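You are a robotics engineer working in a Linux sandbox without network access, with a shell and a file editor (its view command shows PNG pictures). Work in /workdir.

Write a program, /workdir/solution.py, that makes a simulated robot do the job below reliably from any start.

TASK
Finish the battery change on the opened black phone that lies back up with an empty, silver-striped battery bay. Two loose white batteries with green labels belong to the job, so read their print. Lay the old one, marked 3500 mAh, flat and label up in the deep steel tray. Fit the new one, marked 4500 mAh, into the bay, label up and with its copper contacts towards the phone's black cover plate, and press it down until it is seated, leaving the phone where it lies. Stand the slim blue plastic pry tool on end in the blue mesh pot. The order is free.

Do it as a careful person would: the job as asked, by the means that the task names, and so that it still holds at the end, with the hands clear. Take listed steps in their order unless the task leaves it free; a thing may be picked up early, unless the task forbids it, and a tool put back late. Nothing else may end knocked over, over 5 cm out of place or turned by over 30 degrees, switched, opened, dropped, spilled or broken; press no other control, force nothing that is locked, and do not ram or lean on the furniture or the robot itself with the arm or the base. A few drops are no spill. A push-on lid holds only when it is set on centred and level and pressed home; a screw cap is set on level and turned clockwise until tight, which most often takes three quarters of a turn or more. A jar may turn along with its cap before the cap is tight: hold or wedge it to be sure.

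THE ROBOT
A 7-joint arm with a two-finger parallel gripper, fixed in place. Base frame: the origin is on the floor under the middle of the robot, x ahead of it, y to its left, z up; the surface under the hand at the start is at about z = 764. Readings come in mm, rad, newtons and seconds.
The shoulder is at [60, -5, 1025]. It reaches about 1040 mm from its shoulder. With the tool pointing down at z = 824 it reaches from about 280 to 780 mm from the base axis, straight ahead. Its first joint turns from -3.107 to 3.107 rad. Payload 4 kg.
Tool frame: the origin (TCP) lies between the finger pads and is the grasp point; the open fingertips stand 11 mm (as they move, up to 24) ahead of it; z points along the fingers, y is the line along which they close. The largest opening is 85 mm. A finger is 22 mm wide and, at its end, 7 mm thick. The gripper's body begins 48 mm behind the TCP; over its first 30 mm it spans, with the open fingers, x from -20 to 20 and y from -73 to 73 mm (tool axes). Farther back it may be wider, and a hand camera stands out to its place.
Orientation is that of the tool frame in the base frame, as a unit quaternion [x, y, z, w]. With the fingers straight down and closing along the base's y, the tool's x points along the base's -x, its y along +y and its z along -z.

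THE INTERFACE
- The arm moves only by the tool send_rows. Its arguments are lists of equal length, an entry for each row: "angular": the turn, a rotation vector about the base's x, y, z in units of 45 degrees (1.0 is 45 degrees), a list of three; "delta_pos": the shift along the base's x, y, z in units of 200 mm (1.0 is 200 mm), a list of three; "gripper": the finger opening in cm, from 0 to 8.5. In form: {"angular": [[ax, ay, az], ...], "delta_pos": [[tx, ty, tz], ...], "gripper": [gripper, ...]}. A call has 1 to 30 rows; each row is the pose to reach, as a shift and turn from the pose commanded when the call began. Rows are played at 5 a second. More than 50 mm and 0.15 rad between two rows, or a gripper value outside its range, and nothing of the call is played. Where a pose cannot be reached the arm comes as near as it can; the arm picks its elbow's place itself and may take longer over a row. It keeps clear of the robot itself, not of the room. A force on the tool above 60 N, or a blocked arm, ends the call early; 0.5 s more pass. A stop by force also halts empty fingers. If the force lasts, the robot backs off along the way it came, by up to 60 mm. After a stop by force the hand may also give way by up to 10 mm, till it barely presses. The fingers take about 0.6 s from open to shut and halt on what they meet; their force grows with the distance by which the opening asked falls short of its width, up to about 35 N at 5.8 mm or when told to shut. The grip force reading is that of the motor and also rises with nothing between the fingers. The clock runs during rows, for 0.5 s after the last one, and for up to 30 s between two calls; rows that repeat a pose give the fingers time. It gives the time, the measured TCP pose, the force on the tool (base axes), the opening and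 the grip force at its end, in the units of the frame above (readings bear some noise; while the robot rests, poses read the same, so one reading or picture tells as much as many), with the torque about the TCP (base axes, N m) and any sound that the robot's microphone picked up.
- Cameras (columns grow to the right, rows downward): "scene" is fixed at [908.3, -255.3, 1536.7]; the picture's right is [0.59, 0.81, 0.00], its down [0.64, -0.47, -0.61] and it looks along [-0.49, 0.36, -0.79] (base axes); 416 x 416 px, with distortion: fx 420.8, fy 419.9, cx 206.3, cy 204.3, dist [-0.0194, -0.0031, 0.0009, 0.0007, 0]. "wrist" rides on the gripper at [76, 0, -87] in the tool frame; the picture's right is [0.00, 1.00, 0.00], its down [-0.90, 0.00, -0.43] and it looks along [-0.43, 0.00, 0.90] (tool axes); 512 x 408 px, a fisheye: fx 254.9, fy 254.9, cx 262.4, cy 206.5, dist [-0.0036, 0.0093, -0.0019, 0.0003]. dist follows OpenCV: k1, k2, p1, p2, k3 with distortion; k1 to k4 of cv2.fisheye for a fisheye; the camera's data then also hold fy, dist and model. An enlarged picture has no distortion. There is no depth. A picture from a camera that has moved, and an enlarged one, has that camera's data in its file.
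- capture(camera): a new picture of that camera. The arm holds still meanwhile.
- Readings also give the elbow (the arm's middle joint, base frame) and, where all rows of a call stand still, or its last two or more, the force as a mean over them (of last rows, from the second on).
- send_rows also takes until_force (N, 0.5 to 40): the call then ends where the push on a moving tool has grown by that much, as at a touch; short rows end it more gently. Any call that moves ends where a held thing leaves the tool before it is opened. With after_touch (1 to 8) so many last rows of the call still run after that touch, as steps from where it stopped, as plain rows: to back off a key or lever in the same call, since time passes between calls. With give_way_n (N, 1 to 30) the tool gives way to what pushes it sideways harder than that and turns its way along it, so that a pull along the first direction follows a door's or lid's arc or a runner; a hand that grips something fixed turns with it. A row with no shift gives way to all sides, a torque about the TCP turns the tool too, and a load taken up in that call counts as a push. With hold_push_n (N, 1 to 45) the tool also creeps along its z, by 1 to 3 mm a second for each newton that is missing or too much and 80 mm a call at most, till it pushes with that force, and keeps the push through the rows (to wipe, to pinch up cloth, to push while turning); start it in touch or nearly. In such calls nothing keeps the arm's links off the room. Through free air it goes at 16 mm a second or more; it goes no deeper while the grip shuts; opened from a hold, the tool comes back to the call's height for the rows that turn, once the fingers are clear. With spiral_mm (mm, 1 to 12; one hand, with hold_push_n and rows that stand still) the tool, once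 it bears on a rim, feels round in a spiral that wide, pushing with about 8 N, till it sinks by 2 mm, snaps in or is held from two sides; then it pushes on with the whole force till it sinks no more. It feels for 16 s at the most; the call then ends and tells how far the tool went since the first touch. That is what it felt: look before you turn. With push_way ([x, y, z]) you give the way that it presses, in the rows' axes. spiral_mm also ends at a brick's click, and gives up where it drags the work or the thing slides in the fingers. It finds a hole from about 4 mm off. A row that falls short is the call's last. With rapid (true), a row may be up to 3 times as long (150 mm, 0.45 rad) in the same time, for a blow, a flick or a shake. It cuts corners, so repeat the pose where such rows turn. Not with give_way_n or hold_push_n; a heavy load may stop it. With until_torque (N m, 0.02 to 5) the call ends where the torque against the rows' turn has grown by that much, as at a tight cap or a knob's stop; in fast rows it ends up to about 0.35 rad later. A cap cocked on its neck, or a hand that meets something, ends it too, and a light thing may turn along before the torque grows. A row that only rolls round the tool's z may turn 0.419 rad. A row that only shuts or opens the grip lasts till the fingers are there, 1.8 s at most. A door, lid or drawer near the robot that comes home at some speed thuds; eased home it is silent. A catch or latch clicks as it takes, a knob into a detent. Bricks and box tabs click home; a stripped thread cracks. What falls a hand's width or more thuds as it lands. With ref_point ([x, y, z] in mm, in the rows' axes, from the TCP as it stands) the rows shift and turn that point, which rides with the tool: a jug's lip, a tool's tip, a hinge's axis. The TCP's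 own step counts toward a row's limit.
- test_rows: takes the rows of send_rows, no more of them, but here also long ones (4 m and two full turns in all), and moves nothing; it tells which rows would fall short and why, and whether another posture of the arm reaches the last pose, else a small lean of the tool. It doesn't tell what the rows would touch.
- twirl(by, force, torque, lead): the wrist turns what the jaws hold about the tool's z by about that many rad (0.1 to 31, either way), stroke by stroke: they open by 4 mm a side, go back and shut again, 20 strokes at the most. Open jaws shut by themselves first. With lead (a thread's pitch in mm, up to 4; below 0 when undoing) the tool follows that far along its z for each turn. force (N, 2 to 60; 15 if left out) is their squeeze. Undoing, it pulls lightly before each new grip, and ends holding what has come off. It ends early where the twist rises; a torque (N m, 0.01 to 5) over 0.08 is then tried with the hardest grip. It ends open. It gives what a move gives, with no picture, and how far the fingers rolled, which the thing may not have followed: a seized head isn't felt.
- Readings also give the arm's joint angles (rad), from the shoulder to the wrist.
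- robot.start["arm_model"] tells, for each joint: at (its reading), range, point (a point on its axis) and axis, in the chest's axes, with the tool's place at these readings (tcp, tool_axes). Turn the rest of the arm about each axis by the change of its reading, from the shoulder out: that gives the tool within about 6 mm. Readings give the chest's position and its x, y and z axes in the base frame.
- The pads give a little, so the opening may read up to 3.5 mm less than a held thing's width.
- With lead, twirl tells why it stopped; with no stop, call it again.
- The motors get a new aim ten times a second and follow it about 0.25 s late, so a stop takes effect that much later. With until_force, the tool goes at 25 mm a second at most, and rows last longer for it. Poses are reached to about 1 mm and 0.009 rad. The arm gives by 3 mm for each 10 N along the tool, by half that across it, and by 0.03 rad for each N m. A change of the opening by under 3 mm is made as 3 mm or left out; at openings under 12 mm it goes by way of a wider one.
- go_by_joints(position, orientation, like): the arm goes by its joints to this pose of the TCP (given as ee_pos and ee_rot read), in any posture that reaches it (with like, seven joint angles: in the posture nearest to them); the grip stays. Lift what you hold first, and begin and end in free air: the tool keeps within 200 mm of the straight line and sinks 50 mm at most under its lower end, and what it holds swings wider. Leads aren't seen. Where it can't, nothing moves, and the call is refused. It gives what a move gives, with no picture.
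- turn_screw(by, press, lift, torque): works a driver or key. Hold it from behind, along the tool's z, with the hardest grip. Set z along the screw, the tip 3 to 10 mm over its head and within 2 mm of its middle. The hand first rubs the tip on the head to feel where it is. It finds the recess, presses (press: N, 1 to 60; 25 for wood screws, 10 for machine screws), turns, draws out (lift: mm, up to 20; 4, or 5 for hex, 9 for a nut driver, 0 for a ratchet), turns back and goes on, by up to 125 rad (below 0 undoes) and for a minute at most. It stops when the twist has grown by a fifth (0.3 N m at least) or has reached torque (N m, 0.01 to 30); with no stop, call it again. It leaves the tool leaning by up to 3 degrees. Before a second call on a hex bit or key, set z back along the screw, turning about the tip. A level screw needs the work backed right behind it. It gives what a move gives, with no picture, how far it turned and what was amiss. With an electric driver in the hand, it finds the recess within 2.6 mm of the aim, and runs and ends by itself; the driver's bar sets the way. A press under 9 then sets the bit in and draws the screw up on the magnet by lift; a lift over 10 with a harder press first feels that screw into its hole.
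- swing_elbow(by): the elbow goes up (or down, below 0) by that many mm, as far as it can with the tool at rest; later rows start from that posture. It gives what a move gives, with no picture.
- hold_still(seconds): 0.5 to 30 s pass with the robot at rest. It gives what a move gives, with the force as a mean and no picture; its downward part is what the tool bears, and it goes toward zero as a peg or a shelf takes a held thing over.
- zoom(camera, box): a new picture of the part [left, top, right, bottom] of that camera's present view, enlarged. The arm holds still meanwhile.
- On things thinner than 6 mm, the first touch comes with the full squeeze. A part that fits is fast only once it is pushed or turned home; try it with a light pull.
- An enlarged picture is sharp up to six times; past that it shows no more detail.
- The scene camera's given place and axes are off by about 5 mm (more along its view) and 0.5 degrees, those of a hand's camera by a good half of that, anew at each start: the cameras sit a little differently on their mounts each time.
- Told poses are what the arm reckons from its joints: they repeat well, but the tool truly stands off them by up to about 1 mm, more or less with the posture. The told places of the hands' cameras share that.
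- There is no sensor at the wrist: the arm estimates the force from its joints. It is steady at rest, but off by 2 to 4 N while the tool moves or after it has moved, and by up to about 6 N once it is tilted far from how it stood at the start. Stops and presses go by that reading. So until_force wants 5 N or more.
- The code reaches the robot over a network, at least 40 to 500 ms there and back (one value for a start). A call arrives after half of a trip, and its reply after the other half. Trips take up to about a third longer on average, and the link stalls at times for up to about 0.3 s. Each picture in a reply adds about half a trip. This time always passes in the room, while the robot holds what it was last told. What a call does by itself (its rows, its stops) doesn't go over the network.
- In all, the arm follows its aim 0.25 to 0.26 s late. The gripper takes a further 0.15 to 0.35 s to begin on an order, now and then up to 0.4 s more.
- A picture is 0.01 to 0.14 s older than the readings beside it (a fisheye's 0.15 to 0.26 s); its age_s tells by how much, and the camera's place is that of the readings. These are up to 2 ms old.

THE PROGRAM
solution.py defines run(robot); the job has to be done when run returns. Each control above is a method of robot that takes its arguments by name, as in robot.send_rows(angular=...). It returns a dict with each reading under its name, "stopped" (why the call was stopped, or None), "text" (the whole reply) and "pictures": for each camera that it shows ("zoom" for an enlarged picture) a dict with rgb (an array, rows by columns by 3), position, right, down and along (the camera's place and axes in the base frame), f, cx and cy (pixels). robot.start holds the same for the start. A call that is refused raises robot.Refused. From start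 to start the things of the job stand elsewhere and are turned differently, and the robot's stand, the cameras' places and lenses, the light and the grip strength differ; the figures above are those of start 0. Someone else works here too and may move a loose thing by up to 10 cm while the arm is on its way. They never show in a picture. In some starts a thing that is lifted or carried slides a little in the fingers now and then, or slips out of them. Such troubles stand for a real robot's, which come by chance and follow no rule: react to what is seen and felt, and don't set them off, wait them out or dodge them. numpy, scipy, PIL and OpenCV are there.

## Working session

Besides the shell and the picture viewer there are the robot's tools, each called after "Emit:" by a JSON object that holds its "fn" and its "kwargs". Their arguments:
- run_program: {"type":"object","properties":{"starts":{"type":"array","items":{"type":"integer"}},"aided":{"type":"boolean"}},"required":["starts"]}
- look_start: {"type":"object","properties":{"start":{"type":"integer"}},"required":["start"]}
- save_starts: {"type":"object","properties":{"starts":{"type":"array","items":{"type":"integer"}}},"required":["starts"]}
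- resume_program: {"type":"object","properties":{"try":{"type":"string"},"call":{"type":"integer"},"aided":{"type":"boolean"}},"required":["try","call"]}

Start 0 reads:
t: 0.0
ee_pos: [474.2, 205.6, 1005.0]
ee_rot: [0.0, 1.0, 0.001, 0.002]
contact_force: [0.0, 0.0, 0.0]
torque: [0.0, 0.0, 0.0]
gripper_width: 85.2
gripper_force: 0.1
joint angles: [0.026, 0.483, -0.674, 1.475, 0.307, 1.288, 2.41]
elbow: [252.1, -2.0, 1399.1]
chest position: [0.1, 0.0, 1024.7]
chest axes: [[1.0, 0.0004, 0.0], [-0.0004, 1.0, 0.0], [0.0, 0.0, 1.0]]
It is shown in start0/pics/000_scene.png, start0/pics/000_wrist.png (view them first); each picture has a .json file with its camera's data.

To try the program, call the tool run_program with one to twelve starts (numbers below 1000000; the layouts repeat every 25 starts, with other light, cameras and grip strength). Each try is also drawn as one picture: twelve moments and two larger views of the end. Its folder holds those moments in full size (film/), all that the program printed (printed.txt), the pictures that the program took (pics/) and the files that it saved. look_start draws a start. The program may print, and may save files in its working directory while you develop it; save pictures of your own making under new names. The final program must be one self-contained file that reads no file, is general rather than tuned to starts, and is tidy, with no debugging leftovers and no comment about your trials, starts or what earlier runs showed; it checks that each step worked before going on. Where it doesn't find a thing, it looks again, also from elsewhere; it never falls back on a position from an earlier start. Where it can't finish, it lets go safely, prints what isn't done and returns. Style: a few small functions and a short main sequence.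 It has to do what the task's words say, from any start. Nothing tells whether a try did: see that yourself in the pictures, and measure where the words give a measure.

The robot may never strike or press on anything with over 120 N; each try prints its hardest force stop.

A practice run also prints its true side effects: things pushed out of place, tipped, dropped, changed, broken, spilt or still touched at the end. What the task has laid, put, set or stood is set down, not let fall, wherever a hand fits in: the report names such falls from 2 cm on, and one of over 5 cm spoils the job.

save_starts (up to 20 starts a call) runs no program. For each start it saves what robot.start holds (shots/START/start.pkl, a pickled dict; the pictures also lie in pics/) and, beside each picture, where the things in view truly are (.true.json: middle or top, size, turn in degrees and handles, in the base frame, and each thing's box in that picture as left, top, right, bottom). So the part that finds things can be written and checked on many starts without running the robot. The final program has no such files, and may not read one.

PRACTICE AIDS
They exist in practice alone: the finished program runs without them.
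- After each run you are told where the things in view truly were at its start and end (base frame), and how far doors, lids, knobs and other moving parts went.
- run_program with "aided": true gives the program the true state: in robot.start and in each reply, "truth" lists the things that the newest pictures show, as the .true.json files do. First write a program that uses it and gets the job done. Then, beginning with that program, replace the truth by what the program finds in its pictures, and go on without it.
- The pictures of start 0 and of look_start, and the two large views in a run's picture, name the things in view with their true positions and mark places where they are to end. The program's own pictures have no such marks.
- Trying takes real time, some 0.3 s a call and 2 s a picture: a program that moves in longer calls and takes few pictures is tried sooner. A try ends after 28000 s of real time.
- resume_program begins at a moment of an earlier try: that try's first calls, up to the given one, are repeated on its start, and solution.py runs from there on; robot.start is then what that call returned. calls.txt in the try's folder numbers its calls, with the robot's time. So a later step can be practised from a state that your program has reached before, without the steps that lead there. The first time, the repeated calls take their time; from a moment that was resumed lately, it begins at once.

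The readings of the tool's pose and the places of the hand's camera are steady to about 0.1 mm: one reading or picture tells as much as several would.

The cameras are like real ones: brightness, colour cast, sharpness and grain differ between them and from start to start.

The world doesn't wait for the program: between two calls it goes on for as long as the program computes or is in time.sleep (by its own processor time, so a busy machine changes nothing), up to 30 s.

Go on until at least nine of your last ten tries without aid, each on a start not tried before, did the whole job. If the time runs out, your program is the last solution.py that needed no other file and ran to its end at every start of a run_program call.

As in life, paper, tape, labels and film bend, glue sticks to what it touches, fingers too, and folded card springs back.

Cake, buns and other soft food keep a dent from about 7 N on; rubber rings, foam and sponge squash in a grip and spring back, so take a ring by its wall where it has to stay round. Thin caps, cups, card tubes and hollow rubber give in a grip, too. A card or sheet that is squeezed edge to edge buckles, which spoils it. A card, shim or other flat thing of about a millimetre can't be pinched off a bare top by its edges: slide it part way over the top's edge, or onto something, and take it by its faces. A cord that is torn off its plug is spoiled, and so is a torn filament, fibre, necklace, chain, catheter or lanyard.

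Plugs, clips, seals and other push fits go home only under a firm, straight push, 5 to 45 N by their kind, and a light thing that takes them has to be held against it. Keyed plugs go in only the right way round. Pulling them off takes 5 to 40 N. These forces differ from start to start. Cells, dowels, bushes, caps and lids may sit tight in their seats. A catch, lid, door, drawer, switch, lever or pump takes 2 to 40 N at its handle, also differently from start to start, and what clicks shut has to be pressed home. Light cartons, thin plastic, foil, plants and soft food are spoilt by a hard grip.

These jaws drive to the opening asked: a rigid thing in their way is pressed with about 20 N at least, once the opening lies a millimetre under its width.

```bash
cd /workdir; ls -laR . | head -50; cat start0/pics/*.json; nproc; python3 -c "import cv2, scipy, numpy; print(cv2.__version__, scipy.__version__, numpy.__version__)"; pip list 2>/dev/null
```

```text
.:
total 16
drwxr-xr-x  4 agent agent 4096 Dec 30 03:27 .
drwxr-xr-x 22 root  root  4096 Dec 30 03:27 ..
drwxr-xr-x  2 agent agent 4096 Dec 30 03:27 pics
drwxr-xr-x  3 agent agent 4096 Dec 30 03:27 start0

./pics:
total 8
drwxr-xr-x 2 agent agent 4096 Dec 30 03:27 .
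drwxr-xr-x 4 agent agent 4096 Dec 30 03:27 ..

./start0:
total 12
drwxr-xr-x 3 agent agent 4096 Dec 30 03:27 .
drwxr-xr-x 4 agent agent 4096 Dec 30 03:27 ..
drwxr-xr-x 2 agent agent 4096 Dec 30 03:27 pics

./start0/pics:
total 664
drwxr-xr-x 2 agent agent   4096 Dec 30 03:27 .
drwxr-xr-x 3 agent agent   4096 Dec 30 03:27 ..
-rw-r--r-- 1 agent agent    275 Jan  1  1970 000_scene.json
-rw-r--r-- 1 agent agent 318809 Jan  1  1970 000_scene.png
-rw-r--r-- 1 agent agent    271 Jan  1  1970 000_wrist.json
-rw-r--r-- 1 agent agent 341365 Jan  1  1970 000_wrist.png
{"position": [908.3, -255.3, 1536.7], "right": [0.5929, 0.8053, 0.0], "down": [0.6368, -0.4688, -0.6121], "along": [-0.4929, 0.3629, -0.7908], "f": 420.8, "cx": 206.3, "cy": 204.3, "fy": 419.9, "dist": [-0.0194, -0.0031, 0.0009, 0.0007, 0], "model": "radial", "age_s": 0.061}{"position": [397.5, 205.8, 1090.3], "right": [-0.0007, 1.0, 0.0015], "down": [0.9009, -0.0001, 0.4339], "along": [0.4339, 0.0017, -0.9009], "f": 254.9, "cx": 262.4, "cy": 206.5, "fy": 254.9, "dist": [-0.0036, 0.0093, -0.0019, 0.0003], "model": "fisheye", "age_s": 0.206}2
4.12.0 1.16.1 2.3.5
```

View /workdir/start0/pics/000_scene.png

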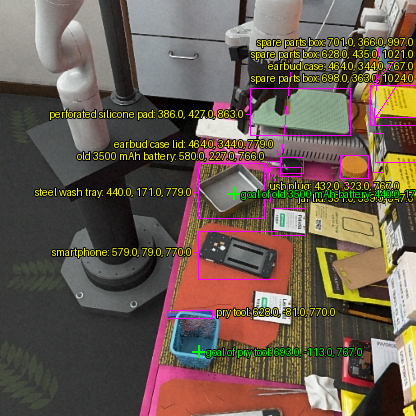

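View /workdir/start0/pics/000_wrist.png

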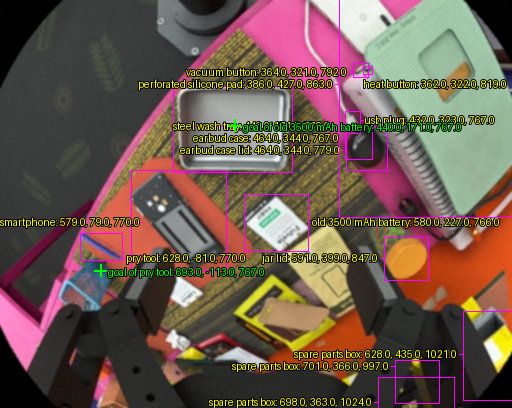

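Emit:
{"fn": "save_starts", "kwargs": {"starts": [0,1,2,3,4,5,6,7,8,9,10,11,12,13,14,15,16,17,18,19]}}

```text
shots/0: start.pkl, pics/000_scene.true.json, pics/000_wrist.true.json
shots/1: start.pkl, pics/000_scene.true.json, pics/000_wrist.true.json
shots/2: start.pkl, pics/000_scene.true.json, pics/000_wrist.true.json
shots/3: start.pkl, pics/000_scene.true.json, pics/000_wrist.true.json
shots/4: start.pkl, pics/000_scene.true.json, pics/000_wrist.true.json
shots/5: start.pkl, pics/000_scene.true.json, pics/000_wrist.true.json
shots/6: start.pkl, pics/000_scene.true.json, pics/000_wrist.true.json
shots/7: start.pkl, pics/000_scene.true.json, pics/000_wrist.true.json
shots/8: start.pkl, pics/000_scene.true.json, pics/000_wrist.true.json
shots/9: start.pkl, pics/000_scene.true.json, pics/000_wrist.true.json
shots/10: start.pkl, pics/000_scene.true.json, pics/000_wrist.true.json
shots/11: start.pkl, pics/000_scene.true.json, pics/000_wrist.true.json
shots/12: start.pkl, pics/000_scene.true.json, pics/000_wrist.true.json
shots/13: start.pkl, pics/000_scene.true.json, pics/000_wrist.true.json
shots/14: start.pkl, pics/000_scene.true.json, pics/000_wrist.true.json
shots/15: start.pkl, pics/000_scene.true.json, pics/000_wrist.true.json
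shots/16: start.pkl, pics/000_scene.true.json, pics/000_wrist.true.json
shots/17: start.pkl, pics/000_scene.true.json, pics/000_wrist.true.json
shots/18: start.pkl, pics/000_scene.true.json, pics/000_wrist.true.json
shots/19: start.pkl, pics/000_scene.true.json, pics/000_wrist.true.json
```

```bash
cd /workdir; ls -R shots/0; cat shots/0/pics/000_scene.true.json; echo; cat shots/0/pics/000_wrist.true.json; python3 -c "
import pickle
d=pickle.load(open('shots/0/start.pkl','rb'))
for k,v in d.items():
    if k=='pictures':
        for c,p in v.items(): print(c,{a:(b.shape if hasattr(b,'shape') and b.ndim>1 else b) for a,b in p.items()})
    else: print(k,v)
"
```

```text
shots/0:
pics
start.pkl

shots/0/pics:
000_scene.json
000_scene.png
000_scene.true.json
000_wrist.json
000_wrist.png
000_wrist.true.json
{"time_s": 0.0, "things": [{"name": "old 3500 mAh battery", "centre": [580.0, 227.0, 766.0], "size": [60.0, 76.0, 4.0], "yaw": -45.0, "tilt": 0, "foot_top_z": [764.0, 768.0], "box": [271, 208, 305, 235]}, {"name": "inside of the steel wash tray", "top": [440.0, 171.0, 767.0], "size": [120.0, 90.0], "yaw": 88.0}, {"name": "smartphone", "centre": [579.0, 79.0, 770.0], "size": [73.0, 158.0, 7.0], "yaw": 123.0, "tilt": 0, "foot_top_z": [767.0, 774.0], "box": [198, 231, 277, 279]}, {"name": "pry tool", "centre": [628.0, -81.0, 770.0], "size": [8.0, 87.0, 6.0], "yaw": 148.0, "tilt": 0, "foot_top_z": [767.0, 773.0], "box": [167, 310, 212, 318]}, {"name": "blue tool pot", "top": [693.0, -113.0, 767.0], "size": [44.0, 44.0], "yaw": -45.0}, {"name": "steel wash tray", "centre": [440.0, 171.0, 779.0], "size": [130.0, 100.0, 30.0], "yaw": 88.0, "tilt": 0, "foot_top_z": [764.0, 794.0], "box": [198, 163, 264, 218]}, {"name": "heat button", "centre": [362.0, 322.0, 819.0], "handles":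 [[361.0, 321.0, 819.0]], "moves": "slides", "axis": [0.71, 0.71, 0.0], "now": -0.0, "shut_open": [0.0, 2.0]}, {"name": "earbud case lid", "centre": [464.0, 344.0, 779.0], "handles": [[444.0, 325.0, 778.0]], "moves": "turns", "axis": [-0.71, 0.71, 0.0], "pivot": [483.0, 363.0, 774.0], "now": -0.0, "shut_open": [0.0, 100.0], "box": [280, 157, 303, 173]}, {"name": "vacuum button", "centre": [364.0, 321.0, 792.0], "handles": [[362.0, 319.0, 792.0]], "moves": "slides", "axis": [0.71, 0.71, 0.0], "now": -0.0, "shut_open": [0.0, 2.0]}, {"name": "usb plug", "centre": [432.0, 323.0, 767.0], "size": [12.0, 6.0, 19.0], "yaw": -57.0, "tilt": 90, "foot_top_z": [764.0, 771.0], "box": [269, 161, 280, 167]}, {"name": "jar lid", "centre": [591.0, 399.0, 847.0], "size": [57.0, 57.0, 16.0], "yaw": -45.0, "tilt": 0, "foot_top_z": [839.0, 855.0], "box": [340, 155, 368, 178]}, {"name": "spare parts box", "centre": [698.0, 363.0, 1024.0], "size": [88.0, 118.0, 27.0], "yaw": -44.0, "tilt": 0, "foot_top_z": [1011.0, 1038.0], "box": [375, 117, 420, 162]}, {"name": "earbud case", "centre": [464.0, 344.0, 767.0], "size": [49.0, 56.0, 14.0], "yaw": -45.0, "tilt": 0, "foot_top_z": [760.0, 774.0], "box": [280, 167, 301, 176]}, {"name": "spare parts box", "centre": [628.0, 435.0, 1021.0], "size": [88.0, 118.0, 27.0], "yaw": -44.0, "tilt": 0, "foot_top_z": [1008.0, 1035.0], "box": [370, 85, 420, 125]}, {"name": "spare parts box", "centre": [701.0, 366.0, 997.0], "size": [88.0, 118.0, 27.0], "yaw": -44.0, "tilt": 0, "foot_top_z": [984.0, 1011.0], "box": [373, 133, 383, 172]}, {"name": "perforated silicone pad", "centre": [386.0, 427.0, 863.0], "size": [154.0, 236.0, 5.0], "yaw": -45.0, "tilt": 0, "foot_top_z": [861.0, 866.0], "box": [250, 88, 350, 135]}]}
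{"time_s": 0.0, "things": [{"name": "old 3500 mAh battery", "centre": [580.0, 227.0, 766.0], "size": [60.0, 76.0, 4.0], "yaw": -45.0, "tilt": 0, "foot_top_z": [764.0, 768.0], "box": [244, 194, 308, 251]}, {"name": "inside of the steel wash tray", "top": [440.0, 171.0, 767.0], "size": [120.0, 90.0], "yaw": 88.0}, {"name": "smartphone", "centre": [579.0, 79.0, 770.0], "size": [73.0, 158.0, 7.0], "yaw": 123.0, "tilt": 0, "foot_top_z": [767.0, 774.0], "box": [131, 170, 226, 270]}, {"name": "pry tool", "centre": [628.0, -81.0, 770.0], "size": [8.0, 87.0, 6.0], "yaw": 148.0, "tilt": 0, "foot_top_z": [767.0, 773.0], "box": [80, 233, 122, 260]}, {"name": "blue tool pot", "top": [693.0, -113.0, 767.0], "size": [44.0, 44.0], "yaw": -45.0}, {"name": "steel wash tray", "centre": [440.0, 171.0, 779.0], "size": [130.0, 100.0, 30.0], "yaw": 88.0, "tilt": 0, "foot_top_z": [764.0, 794.0], "box": [173, 86, 292, 172]}, {"name": "heat button", "centre": [362.0, 322.0, 819.0], "handles": [[361.0, 321.0, 819.0]], "moves": "slides", "axis": [0.71, 0.71, 0.0], "now": -0.0, "shut_open": [0.0, 2.0], "box": [363, 66, 372, 74]}, {"name": "earbud case lid", "centre": [464.0, 344.0, 779.0], "handles": [[444.0, 325.0, 778.0]], "moves": "turns", "axis": [-0.71, 0.71, 0.0], "pivot": [483.0, 363.0, 774.0], "now": -0.0, "shut_open": [0.0, 100.0], "box": [346, 126, 387, 170]}, {"name": "vacuum button", "centre": [364.0, 321.0, 792.0], "handles": [[362.0, 319.0, 792.0]], "moves": "slides", "axis": [0.71, 0.71, 0.0], "now": -0.0, "shut_open": [0.0, 2.0], "box": [353, 63, 368, 77]}, {"name": "usb plug", "centre": [432.0, 323.0, 767.0], "size": [12.0, 6.0, 19.0], "yaw": -57.0, "tilt": 90, "foot_top_z": [764.0, 771.0], "box": [345, 111, 360, 133]}, {"name": "jar lid", "centre": [591.0, 399.0, 847.0], "size": [57.0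, 57.0, 16.0], "yaw": -45.0, "tilt": 0, "foot_top_z": [839.0, 855.0], "box": [384, 237, 428, 280]}, {"name": "spare parts box", "centre": [698.0, 363.0, 1024.0], "size": [88.0, 118.0, 27.0], "yaw": -44.0, "tilt": 0, "foot_top_z": [1011.0, 1038.0], "box": [378, 377, 454, 444]}, {"name": "earbud case", "centre": [464.0, 344.0, 767.0], "size": [49.0, 56.0, 14.0], "yaw": -45.0, "tilt": 0, "foot_top_z": [760.0, 774.0], "box": [345, 126, 372, 159]}, {"name": "spare parts box", "centre": [628.0, 435.0, 1021.0], "size": [88.0, 118.0, 27.0], "yaw": -44.0, "tilt": 0, "foot_top_z": [1008.0, 1035.0], "box": [463, 311, 535, 400]}, {"name": "spare parts box", "centre": [701.0, 366.0, 997.0], "size": [88.0, 118.0, 27.0], "yaw": -44.0, "tilt": 0, "foot_top_z": [984.0, 1011.0], "box": [395, 360, 439, 403]}, {"name": "perforated silicone pad", "centre": [386.0, 427.0, 863.0], "size": [154.0, 236.0, 5.0], "yaw": -45.0, "tilt": 0, "foot_top_z": [861.0, 866.0], "box": [339, -47, 529, 217]}]}stopped None
text t: 0.0
ee_pos: [474.2, 205.6, 1005.0]
ee_rot: [0.0, 1.0, 0.001, 0.002]
contact_force: [0.0, 0.0, 0.0]
torque: [0.0, 0.0, 0.0]
gripper_width: 85.2
gripper_force: 0.1
joint angles: [0.026, 0.483, -0.674, 1.475, 0.307, 1.288, 2.41]
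elbow: [252.1, -2.0, 1399.1]
chest position: [0.1, 0.0, 1024.7]
chest axes: [[1.0, 0.0004, 0.0], [-0.0004, 1.0, 0.0], [0.0, 0.0, 1.0]]
t 0.0
ee_pos [474.2, 205.6, 1005.0]
ee_rot [0.0, 1.0, 0.001, 0.002]
contact_force [0.0, 0.0, 0.0]
torque [0.0, 0.0, 0.0]
gripper_width 85.2
gripper_force 0.1
joint angles [0.026, 0.483, -0.674, 1.475, 0.307, 1.288, 2.41]
elbow [252.1, -2.0, 1399.1]
chest position [0.1, 0.0, 1024.7]
chest axes [[1.0, 0.0004, 0.0], [-0.0004, 1.0, 0.0], [0.0, 0.0, 1.0]]
scene {'position': array([ 908.3, -255.3, 1536.7]), 'right': array([0.5929, 0.8053, 0.    ]), 'down': array([ 0.6368, -0.4688, -0.6121]), 'along': array([-0.4929,  0.3629, -0.7908]), 'f': 420.8, 'cx': 206.3, 'cy': 204.3, 'fy': 419.9, 'dist': array([-0.0194, -0.0031,  0.0009,  0.0007,  0.    ]), 'model': 'radial', 'age_s': 0.061, 'rgb': (416, 416, 3)}
wrist {'position': array([ 397.5,  205.8, 1090.3]), 'right': array([-7.0e-04,  1.0e+00,  1.5e-03]), 'down': array([ 9.009e-01, -1.000e-04,  4.339e-01]), 'along': array([ 0.4339,  0.0017, -0.9009]), 'f': 254.9, 'cx': 262.4, 'cy': 206.5, 'fy': 254.9, 'dist': array([-0.0036,  0.0093, -0.0019,  0.0003]), 'model': 'fisheye', 'age_s': 0.206, 'rgb': (408, 512, 3)}
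arm_model {'at': [0.02653, 0.48276, -0.67422, 1.47498, 0.30735, 1.28735, 2.41047], 'range': [[-3.05433, 3.05433], [-2.19911, 2.19911], [-3.05433, 3.05433], [0.03491, 2.53073], [-3.05433, 3.05433], [-2.04204, 2.04204], [-3.05433, 3.05433]], 'point': [[60.0, 0.0, -128.4], [60.1, -5.4, 0.0], [157.9, -9.2, 186.3], [251.9, -1.7, 374.5], [397.6, 136.8, 318.8], [473.3, 204.8, 289.6], [473.8, 205.2, 122.1]], 'axis': [[0.0, 0.0, 1.0], [-0.0266, 0.9996, 0.0], [-0.464, -0.0123, -0.8857], [-0.5736, 0.7662, 0.2898], [-0.7164, -0.6407, 0.2762], [-0.6669, 0.7452, -0.001], [-0.0034, -0.0016, 1.0]], 'slides': [False, False, False, False, False, False, False], 'tcp': [474.2, 205.4, -19.9], 'tool_axes': [[-1.0, 0.0011, -0.0034], [0.0011, 1.0, 0.0016], [0.0034, 0.0016, -1.0]]}
```

Emit:
{"fn": "save_starts", "kwargs": {"starts": [20,21,22,23,24,25,26,27,28,29,30,31,32,33,34,35,36,37,38,39]}}

```text
shots/20: start.pkl, pics/000_scene.true.json, pics/000_wrist.true.json
shots/21: start.pkl, pics/000_scene.true.json, pics/000_wrist.true.json
shots/22: start.pkl, pics/000_scene.true.json, pics/000_wrist.true.json
shots/23: start.pkl, pics/000_scene.true.json, pics/000_wrist.true.json
shots/24: start.pkl, pics/000_scene.true.json, pics/000_wrist.true.json
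shots/25: start.pkl, pics/000_scene.true.json, pics/000_wrist.true.json
shots/26: start.pkl, pics/000_scene.true.json, pics/000_wrist.true.json
shots/27: start.pkl, pics/000_scene.true.json, pics/000_wrist.true.json
shots/28: start.pkl, pics/000_scene.true.json, pics/000_wrist.true.json
shots/29: start.pkl, pics/000_scene.true.json, pics/000_wrist.true.json
shots/30: start.pkl, pics/000_scene.true.json, pics/000_wrist.true.json
shots/31: start.pkl, pics/000_scene.true.json, pics/000_wrist.true.json
shots/32: start.pkl, pics/000_scene.true.json, pics/000_wrist.true.json
shots/33: start.pkl, pics/000_scene.true.json, pics/000_wrist.true.json
shots/34: start.pkl, pics/000_scene.true.json, pics/000_wrist.true.json
shots/35: start.pkl, pics/000_scene.true.json, pics/000_wrist.true.json
shots/36: start.pkl, pics/000_scene.true.json, pics/000_wrist.true.json
shots/37: start.pkl, pics/000_scene.true.json, pics/000_wrist.true.json
shots/38: start.pkl, pics/000_scene.true.json, pics/000_wrist.true.json
shots/39: start.pkl, pics/000_scene.true.json, pics/000_wrist.true.json
```

```bash
cd /workdir; mkdir -p view; cat > tools.py <<'E'
import pickle, json, numpy as np, cv2
def load(s):
    return pickle.load(open(f'shots/{s}/start.pkl','rb'))
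def truth(s):
    out={}
    for c in ('scene','wrist'):
        for t in json.load(open(f'shots/{s}/pics/000_{c}.true.json'))['things']:
            out.setdefault(t['name'],t)
    return out
def save(name,rgb): cv2.imwrite(name,cv2.cvtColor(np.ascontiguousarray(rgb),cv2.COLOR_RGB2BGR))
def grid(ims,n):
    ims=list(ims)
    h=max(i.shape[0] for i in ims); w=max(i.shape[1] for i in ims)
    ims=[cv2.copyMakeBorder(i,0,h-i.shape[0],0,w-i.shape[1],cv2.BORDER_CONSTANT) for i in ims]
    while len(ims)%n: ims.append(np.zeros_like(ims[0]))
    return np.vstack([np.hstack(ims[i:i+n]) for i in range(0,len(ims),n)])
E
python3 -c "
from tools import *
for k in range(0,24,12):
    ims=[]
    for s in range(k,k+12):
        im=load(s)['pictures']['scene']['rgb'].copy()
        cv2.putText(im,str(s),(5,25),0,0.8,(255,255,0),2); ims.append(im)
    save(f'view/scenes{k}.png',grid(ims,4))
names=set()
for s in range(40):
    t=truth(s); d=load(s)
    names|=set(t)
    print(s,d['ee_pos'],d['pictures']['scene']['position'])
    for n in t:
        if any(w in n for w in ('batter','tray','phone','pry','pot')): print('    ',n,t[n].get('centre',t[n].get('top')),t[n].get('size'),t[n].get('yaw'),t[n].get('tilt'),t[n].get('foot_top_z'))
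print(names)
" > view/truth.txt; head -120 view/truth.txt; tail -1 view/truth.txt
```

```text
0 [474.2, 205.6, 1005.0] [ 908.3 -255.3 1536.7]
     old 3500 mAh battery [580.0, 227.0, 766.0] [60.0, 76.0, 4.0] -45.0 0 [764.0, 768.0]
     inside of the steel wash tray [440.0, 171.0, 767.0] [120.0, 90.0] 88.0 None None
     smartphone [579.0, 79.0, 770.0] [73.0, 158.0, 7.0] 123.0 0 [767.0, 774.0]
     pry tool [628.0, -81.0, 770.0] [8.0, 87.0, 6.0] 148.0 0 [767.0, 773.0]
     blue tool pot [693.0, -113.0, 767.0] [44.0, 44.0] -45.0 None None
     steel wash tray [440.0, 171.0, 779.0] [130.0, 100.0, 30.0] 88.0 0 [764.0, 794.0]
1 [381.2, 277.6, 1027.1] [ 982.1 -217.2 1472.1]
     old 3500 mAh battery [580.0, 297.0, 766.0] [60.0, 76.0, 4.0] -45.0 0 [764.0, 768.0]
     inside of the steel wash tray [435.0, 234.0, 767.0] [120.0, 90.0] 142.0 None None
     smartphone [626.0, 164.0, 770.0] [73.0, 158.0, 7.0] 120.0 0 [767.0, 774.0]
     pry tool [652.0, 25.0, 770.0] [8.0, 87.0, 6.0] -46.0 0 [767.0, 773.0]
     steel wash tray [435.0, 234.0, 779.0] [130.0, 100.0, 30.0] 142.0 0 [764.0, 794.0]
     phone back cover [259.0, 374.0, 767.0] [75.0, 160.0, 8.0] -45.0 2 [760.0, 774.0]
2 [467.8, 276.5, 1022.7] [1010.4  -99.5 1510.6]
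     old 3500 mAh battery [580.0, 297.0, 766.0] [60.0, 76.0, 4.0] -45.0 0 [764.0, 768.0]
     inside of the steel wash tray [424.0, 242.0, 767.0] [120.0, 90.0] -128.0 None None
     smartphone [587.0, 178.0, 770.0] [73.0, 158.0, 7.0] -39.0 0 [767.0, 774.0]
     pry tool [645.0, 61.0, 770.0] [8.0, 87.0, 6.0] -103.0 0 [767.0, 773.0]
     blue tool pot [693.0, -42.0, 767.0] [44.0, 44.0] -45.0 None None
     steel wash tray [424.0, 242.0, 779.0] [130.0, 100.0, 30.0] -128.0 0 [764.0, 794.0]
3 [501.2, -157.6, 1014.9] [ 239.3  492.5 1548.5]
     old 3500 mAh battery [615.0, 262.0, 766.0] [60.0, 76.0, 4.0] -45.0 0 [764.0, 768.0]
     inside of the steel wash tray [460.0, 159.0, 767.0] [120.0, 90.0] -46.0 None None
     smartphone [629.0, 120.0, 770.0] [73.0, 158.0, 7.0] -45.0 0 [767.0, 774.0]
     pry tool [637.0, 0.0, 770.0] [8.0, 87.0, 6.0] -38.0 0 [767.0, 773.0]
     blue tool pot [728.0, -77.0, 767.0] [44.0, 44.0] -45.0 None None
     mesh tool pot [728.0, -77.0, 808.0] [70.0, 70.0, 88.0] -45.0 0 [764.0, 852.0]
     steel wash tray [460.0, 159.0, 779.0] [130.0, 100.0, 30.0] -46.0 0 [764.0, 794.0]
     new 4500 mAh battery [747.0, 90.0, 769.0] [60.0, 76.0, 4.0] -45.0 0 [767.0, 771.0]
4 [258.5, 380.5, 988.1] [ 818.  -649.4 1717.4]
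     old 3500 mAh battery [651.0, 297.0, 766.0] [60.0, 76.0, 4.0] -45.0 0 [764.0, 768.0]
     inside of the steel wash tray [495.0, 269.0, 767.0] [120.0, 90.0] 45.0 None None
     smartphone [648.0, 174.0, 770.0] [73.0, 158.0, 7.0] 136.0 0 [767.0, 774.0]
     pry tool [692.0, 71.0, 770.0] [8.0, 87.0, 6.0] -19.0 0 [767.0, 773.0]
     blue tool pot [764.0, -42.0, 767.0] [44.0, 44.0] -45.0 None None
     phone back cover [330.0, 374.0, 767.0] [75.0, 160.0, 8.0] -45.0 2 [760.0, 774.0]
     steel wash tray [495.0, 269.0, 779.0] [130.0, 100.0, 30.0] 45.0 0 [764.0, 794.0]
5 [543.2, -9.2, 982.3] [1018.8   16.6 1571.6]
     old 3500 mAh battery [615.0, 262.0, 766.0] [60.0, 76.0, 4.0] -45.0 0 [764.0, 768.0]
     inside of the steel wash tray [468.0, 191.0, 767.0] [120.0, 90.0] 33.0 None None
     smartphone [629.0, 120.0, 770.0] [73.0, 158.0, 7.0] -45.0 0 [767.0, 774.0]
     pry tool [713.0, 120.0, 770.0] [8.0, 87.0, 6.0] -55.0 0 [767.0, 773.0]
     blue tool pot [728.0, -77.0, 767.0] [44.0, 44.0] -45.0 None None
     mesh tool pot [728.0, -77.0, 808.0] [70.0, 70.0, 88.0] -45.0 0 [764.0, 852.0]
     steel wash tray [468.0, 191.0, 779.0] [130.0, 100.0, 30.0] 33.0 0 [764.0, 794.0]
     new 4500 mAh battery [747.0, 90.0, 769.0] [60.0, 76.0, 4.0] -45.0 0 [767.0, 771.0]
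6 [530.7, -116.7, 1001.1] [ 194.8  769.3 1316.4]
     old 3500 mAh battery [615.0, 333.0, 766.0] [60.0, 76.0, 4.0] -45.0 0 [764.0, 768.0]
     inside of the steel wash tray [456.0, 274.0, 767.0] [120.0, 90.0] -62.0 None None
     smartphone [619.0, 143.0, 770.0] [73.0, 158.0, 7.0] 131.0 0 [767.0, 774.0]
     pry tool [682.0, 39.0, 770.0] [8.0, 87.0, 6.0] 152.0 0 [767.0, 773.0]
     blue tool pot [728.0, -7.0, 767.0] [44.0, 44.0] -45.0 None None
     mesh tool pot [728.0, -7.0, 808.0] [70.0, 70.0, 88.0] -45.0 0 [764.0, 852.0]
     new 4500 mAh battery [747.0, 160.0, 769.0] [60.0, 76.0, 4.0] -45.0 0 [767.0, 771.0]
7 [536.8, -83.9, 1037.3] [ 969.2 -242.9 1497.7]
     old 3500 mAh battery [544.0, 191.0, 766.0] [60.0, 76.0, 4.0] -45.0 0 [764.0, 768.0]
     inside of the steel wash tray [387.0, 135.0, 767.0] [120.0, 90.0] -78.0 None None
     smartphone [559.0, 50.0, 770.0] [73.0, 158.0, 7.0] -45.0 0 [767.0, 774.0]
     pry tool [589.0, -39.0, 770.0] [8.0, 87.0, 6.0] 167.0 0 [767.0, 773.0]
     mesh tool pot [658.0, -148.0, 808.0] [70.0, 70.0, 88.0] -45.0 0 [764.0, 852.0]
     new 4500 mAh battery [676.0, 19.0, 769.0] [60.0, 76.0, 4.0] -45.0 0 [767.0, 771.0]
     steel wash tray [387.0, 135.0, 779.0] [130.0, 100.0, 30.0] -78.0 0 [764.0, 794.0]
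8 [446.9, 83.2, 1082.7] [ 392.5  624.  1552.6]
     old 3500 mAh battery [651.0, 368.0, 766.0] [60.0, 76.0, 4.0] -45.0 0 [764.0, 768.0]
     inside of the steel wash tray [513.0, 298.0, 767.0] [120.0, 90.0] 131.0 None None
     smartphone [648.0, 202.0, 770.0] [73.0, 158.0, 7.0] 50.0 0 [767.0, 774.0]
     pry tool [672.0, 74.0, 770.0] [8.0, 87.0, 6.0] 61.0 0 [767.0, 773.0]
     blue tool pot [764.0, 28.0, 767.0] [44.0, 44.0] -45.0 None None
     steel wash tray [513.0, 298.0, 779.0] [130.0, 100.0, 30.0] 131.0 0 [764.0, 794.0]
     mesh tool pot [764.0, 28.0, 808.0] [70.0, 70.0, 88.0] -45.0 0 [764.0, 852.0]
9 [460.0, 3.8, 1054.9] [ 160.7  587.8 1514.9]
     old 3500 mAh battery [580.0, 368.0, 766.0] [60.0, 76.0, 4.0] -45.0 0 [764.0, 768.0]
     inside of the steel wash tray [424.0, 294.0, 767.0] [120.0, 90.0] -116.0 None None
     smartphone [594.0, 227.0, 770.0] [73.0, 158.0, 7.0] -45.0 0 [767.0, 774.0]
     pry tool [640.0, 132.0, 770.0] [8.0, 87.0, 6.0] -5.0 0 [767.0, 773.0]
     blue tool pot [693.0, 29.0, 767.0] [44.0, 44.0] -45.0 None None
     mesh tool pot [693.0, 29.0, 808.0] [70.0, 70.0, 88.0] -45.0 0 [764.0, 852.0]
     steel wash tray [424.0, 294.0, 779.0] [130.0, 100.0, 30.0] -116.0 0 [764.0, 794.0]
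     new 4500 mAh battery [712.0, 196.0, 769.0] [60.0, 76.0, 4.0] -45.0 0 [767.0, 771.0]
10 [445.8, 310.8, 1040.9] [  93.2  694.6 1414.5]
     old 3500 mAh battery [438.0, 297.0, 766.0] [60.0, 76.0, 4.0] -45.0 0 [764.0, 768.0]
     inside of the steel wash tray [283.0, 269.0, 767.0] [120.0, 90.0] 45.0 None None
     smartphone [452.0, 156.0, 770.0] [73.0, 158.0, 7.0] -45.0 0 [767.0, 774.0]
     pry tool [495.0, 25.0, 770.0] [8.0, 87.0, 6.0] 146.0 0 [767.0, 773.0]
     blue tool pot [552.0, -42.0, 767.0] [44.0, 44.0] -45.0 None None
11 [541.1, 46.6, 1015.1] [1047.5 -176.7 1537.8]
     old 3500 mAh battery [650.0, 227.0, 766.0] [60.0, 76.0, 4.0] -45.0 0 [764.0, 768.0]
     inside of the steel wash tray [483.0, 168.0, 767.0] [120.0, 90.0] -122.0 None None
     smartphone [687.0, 103.0, 770.0] [73.0, 158.0, 7.0] -50.0 0 [767.0, 774.0]
     pry tool [699.0, -43.0, 770.0] [8.0, 87.0, 6.0] 5.0 0 [767.0, 773.0]
     blue tool pot [755.0, -124.0, 767.0] [44.0, 44.0] 136.0 None None
     steel wash tray [483.0, 168.0, 779.0] [130.0, 100.0, 30.0] -122.0 0 [764.0, 794.0]
     new 4500 mAh battery [782.0, 54.0, 769.0] [60.0, 76.0, 4.0] -45.0 0 [767.0, 771.0]
     mesh tool pot [755.0, -124.0, 808.0] [70.0, 70.0, 88.0] 136.0 0 [764.0, 852.0]
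12 [406.6, -247.5, 1087.7] [ 188.5  385.2 1544.8]
     old 3500 mAh battery [580.0, 226.0, 766.0] [60.0, 76.0, 4.0] -45.0 0 [764.0, 768.0]
     inside of the steel wash tray [454.0, 147.0, 767.0] [120.0, 90.0] -133.0 None None
     smartphone [594.0, 85.0, 770.0] [73.0, 158.0, 7.0] -45.0 0 [767.0, 774.0]
     pry tool [639.0, -51.0, 770.0] [8.0, 87.0, 6.0] -54.0 0 [767.0, 773.0]
     blue tool pot [693.0, -113.0, 767.0] [44.0, 44.0] -45.0 None None
     mesh tool pot [693.0, -113.0, 808.0] [70.0, 70.0, 88.0] -45.0 0 [764.0, 852.0]
13 [424.4, 170.9, 1027.3] [ 368.9 -495.9 1357.1]
     old 3500 mAh battery [615.0, 333.0, 766.0] [60.0, 76.0, 4.0] -45.0 0 [764.0, 768.0]
     inside of the steel wash tray [459.0, 258.0, 767.0] [120.0, 90.0] -82.0 None None
     smartphone [643.0, 202.0, 770.0] [73.0, 158.0, 7.0] -48.0 0 [767.0, 774.0]
     pry tool [640.0, 68.0, 770.0] [8.0, 87.0, 6.0] 154.0 0 [767.0, 773.0]
     blue tool pot [728.0, -7.0, 767.0] [44.0, 44.0] -45.0 None None
     steel wash tray [459.0, 258.0, 779.0] [130.0, 100.0, 30.0] -82.0 0 [764.0, 794.0]
     phone back cover [295.0, 410.0, 767.0] [75.0, 160.0, 8.0] -45.0 2 [760.0, 774.0]
14 [504.2, -42.8, 1056.0] [ -62.8  523.6 1471.3]
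     old 3500 mAh battery [474.0, 333.0, 766.0] [60.0, 76.0, 4.0] -45.0 0 [764.0, 768.0]
     inside of the steel wash tray [302.0, 272.0, 767.0] [120.0, 90.0] -115.0 None None
     smartphone [473.0, 202.0, 770.0] [73.0, 158.0, 7.0] -48.0 0 [767.0, 774.0]
     pry tool [517.0, 44.0, 770.0] [8.0, 87.0, 6.0] -39.0 0 [767.0, 773.0]
     blue tool pot [587.0, -7.0, 767.0] [44.0, 44.0] -45.0 None None
     mesh tool pot [587.0, -7.0, 808.0] [70.0, 70.0, 88.0] -45.0 0 [764.0, 852.0]
     new 4500 mAh battery [605.0, 160.0, 769.0] [60.0, 76.0, 4.0] -45.0 0 [767.0, 771.0]
15 [506.2, -66.8, 998.4] [ 185.3  739.6 1410.5]
     old 3500 mAh battery [580.0, 368.0, 766.0] [60.0, 76.0, 4.0] -45.0 0 [764.0, 768.0]
{'old 3500 mAh battery', 'minus key', 'inside of the steel wash tray', 'spare parts box', 'ninety degree key', 'vacuum button', 'new 4500 mAh battery', 'crumpled tissue', 'separator cord', 'shallow bench drawer', 'earbud case lid', 'screen separator', 'usb plug', 'smartphone', 'flat usb-a plug of the hanging lead', 'bent tweezers', 'phone back cover', 'plus key', 'long usb lead', 'pry tool', 'sixty degree key', 'steel wash tray', 'heat button', 'perforated silicone pad', 'display frame', 'thick usb plug', 'small work mat', 'rubber sheet', 'blue tool pot', 'earbud case', 'wristwatch', 'bent tweezer leg', 'jar lid', 'usb charger', 'board shield', 'mesh tool pot'}
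```

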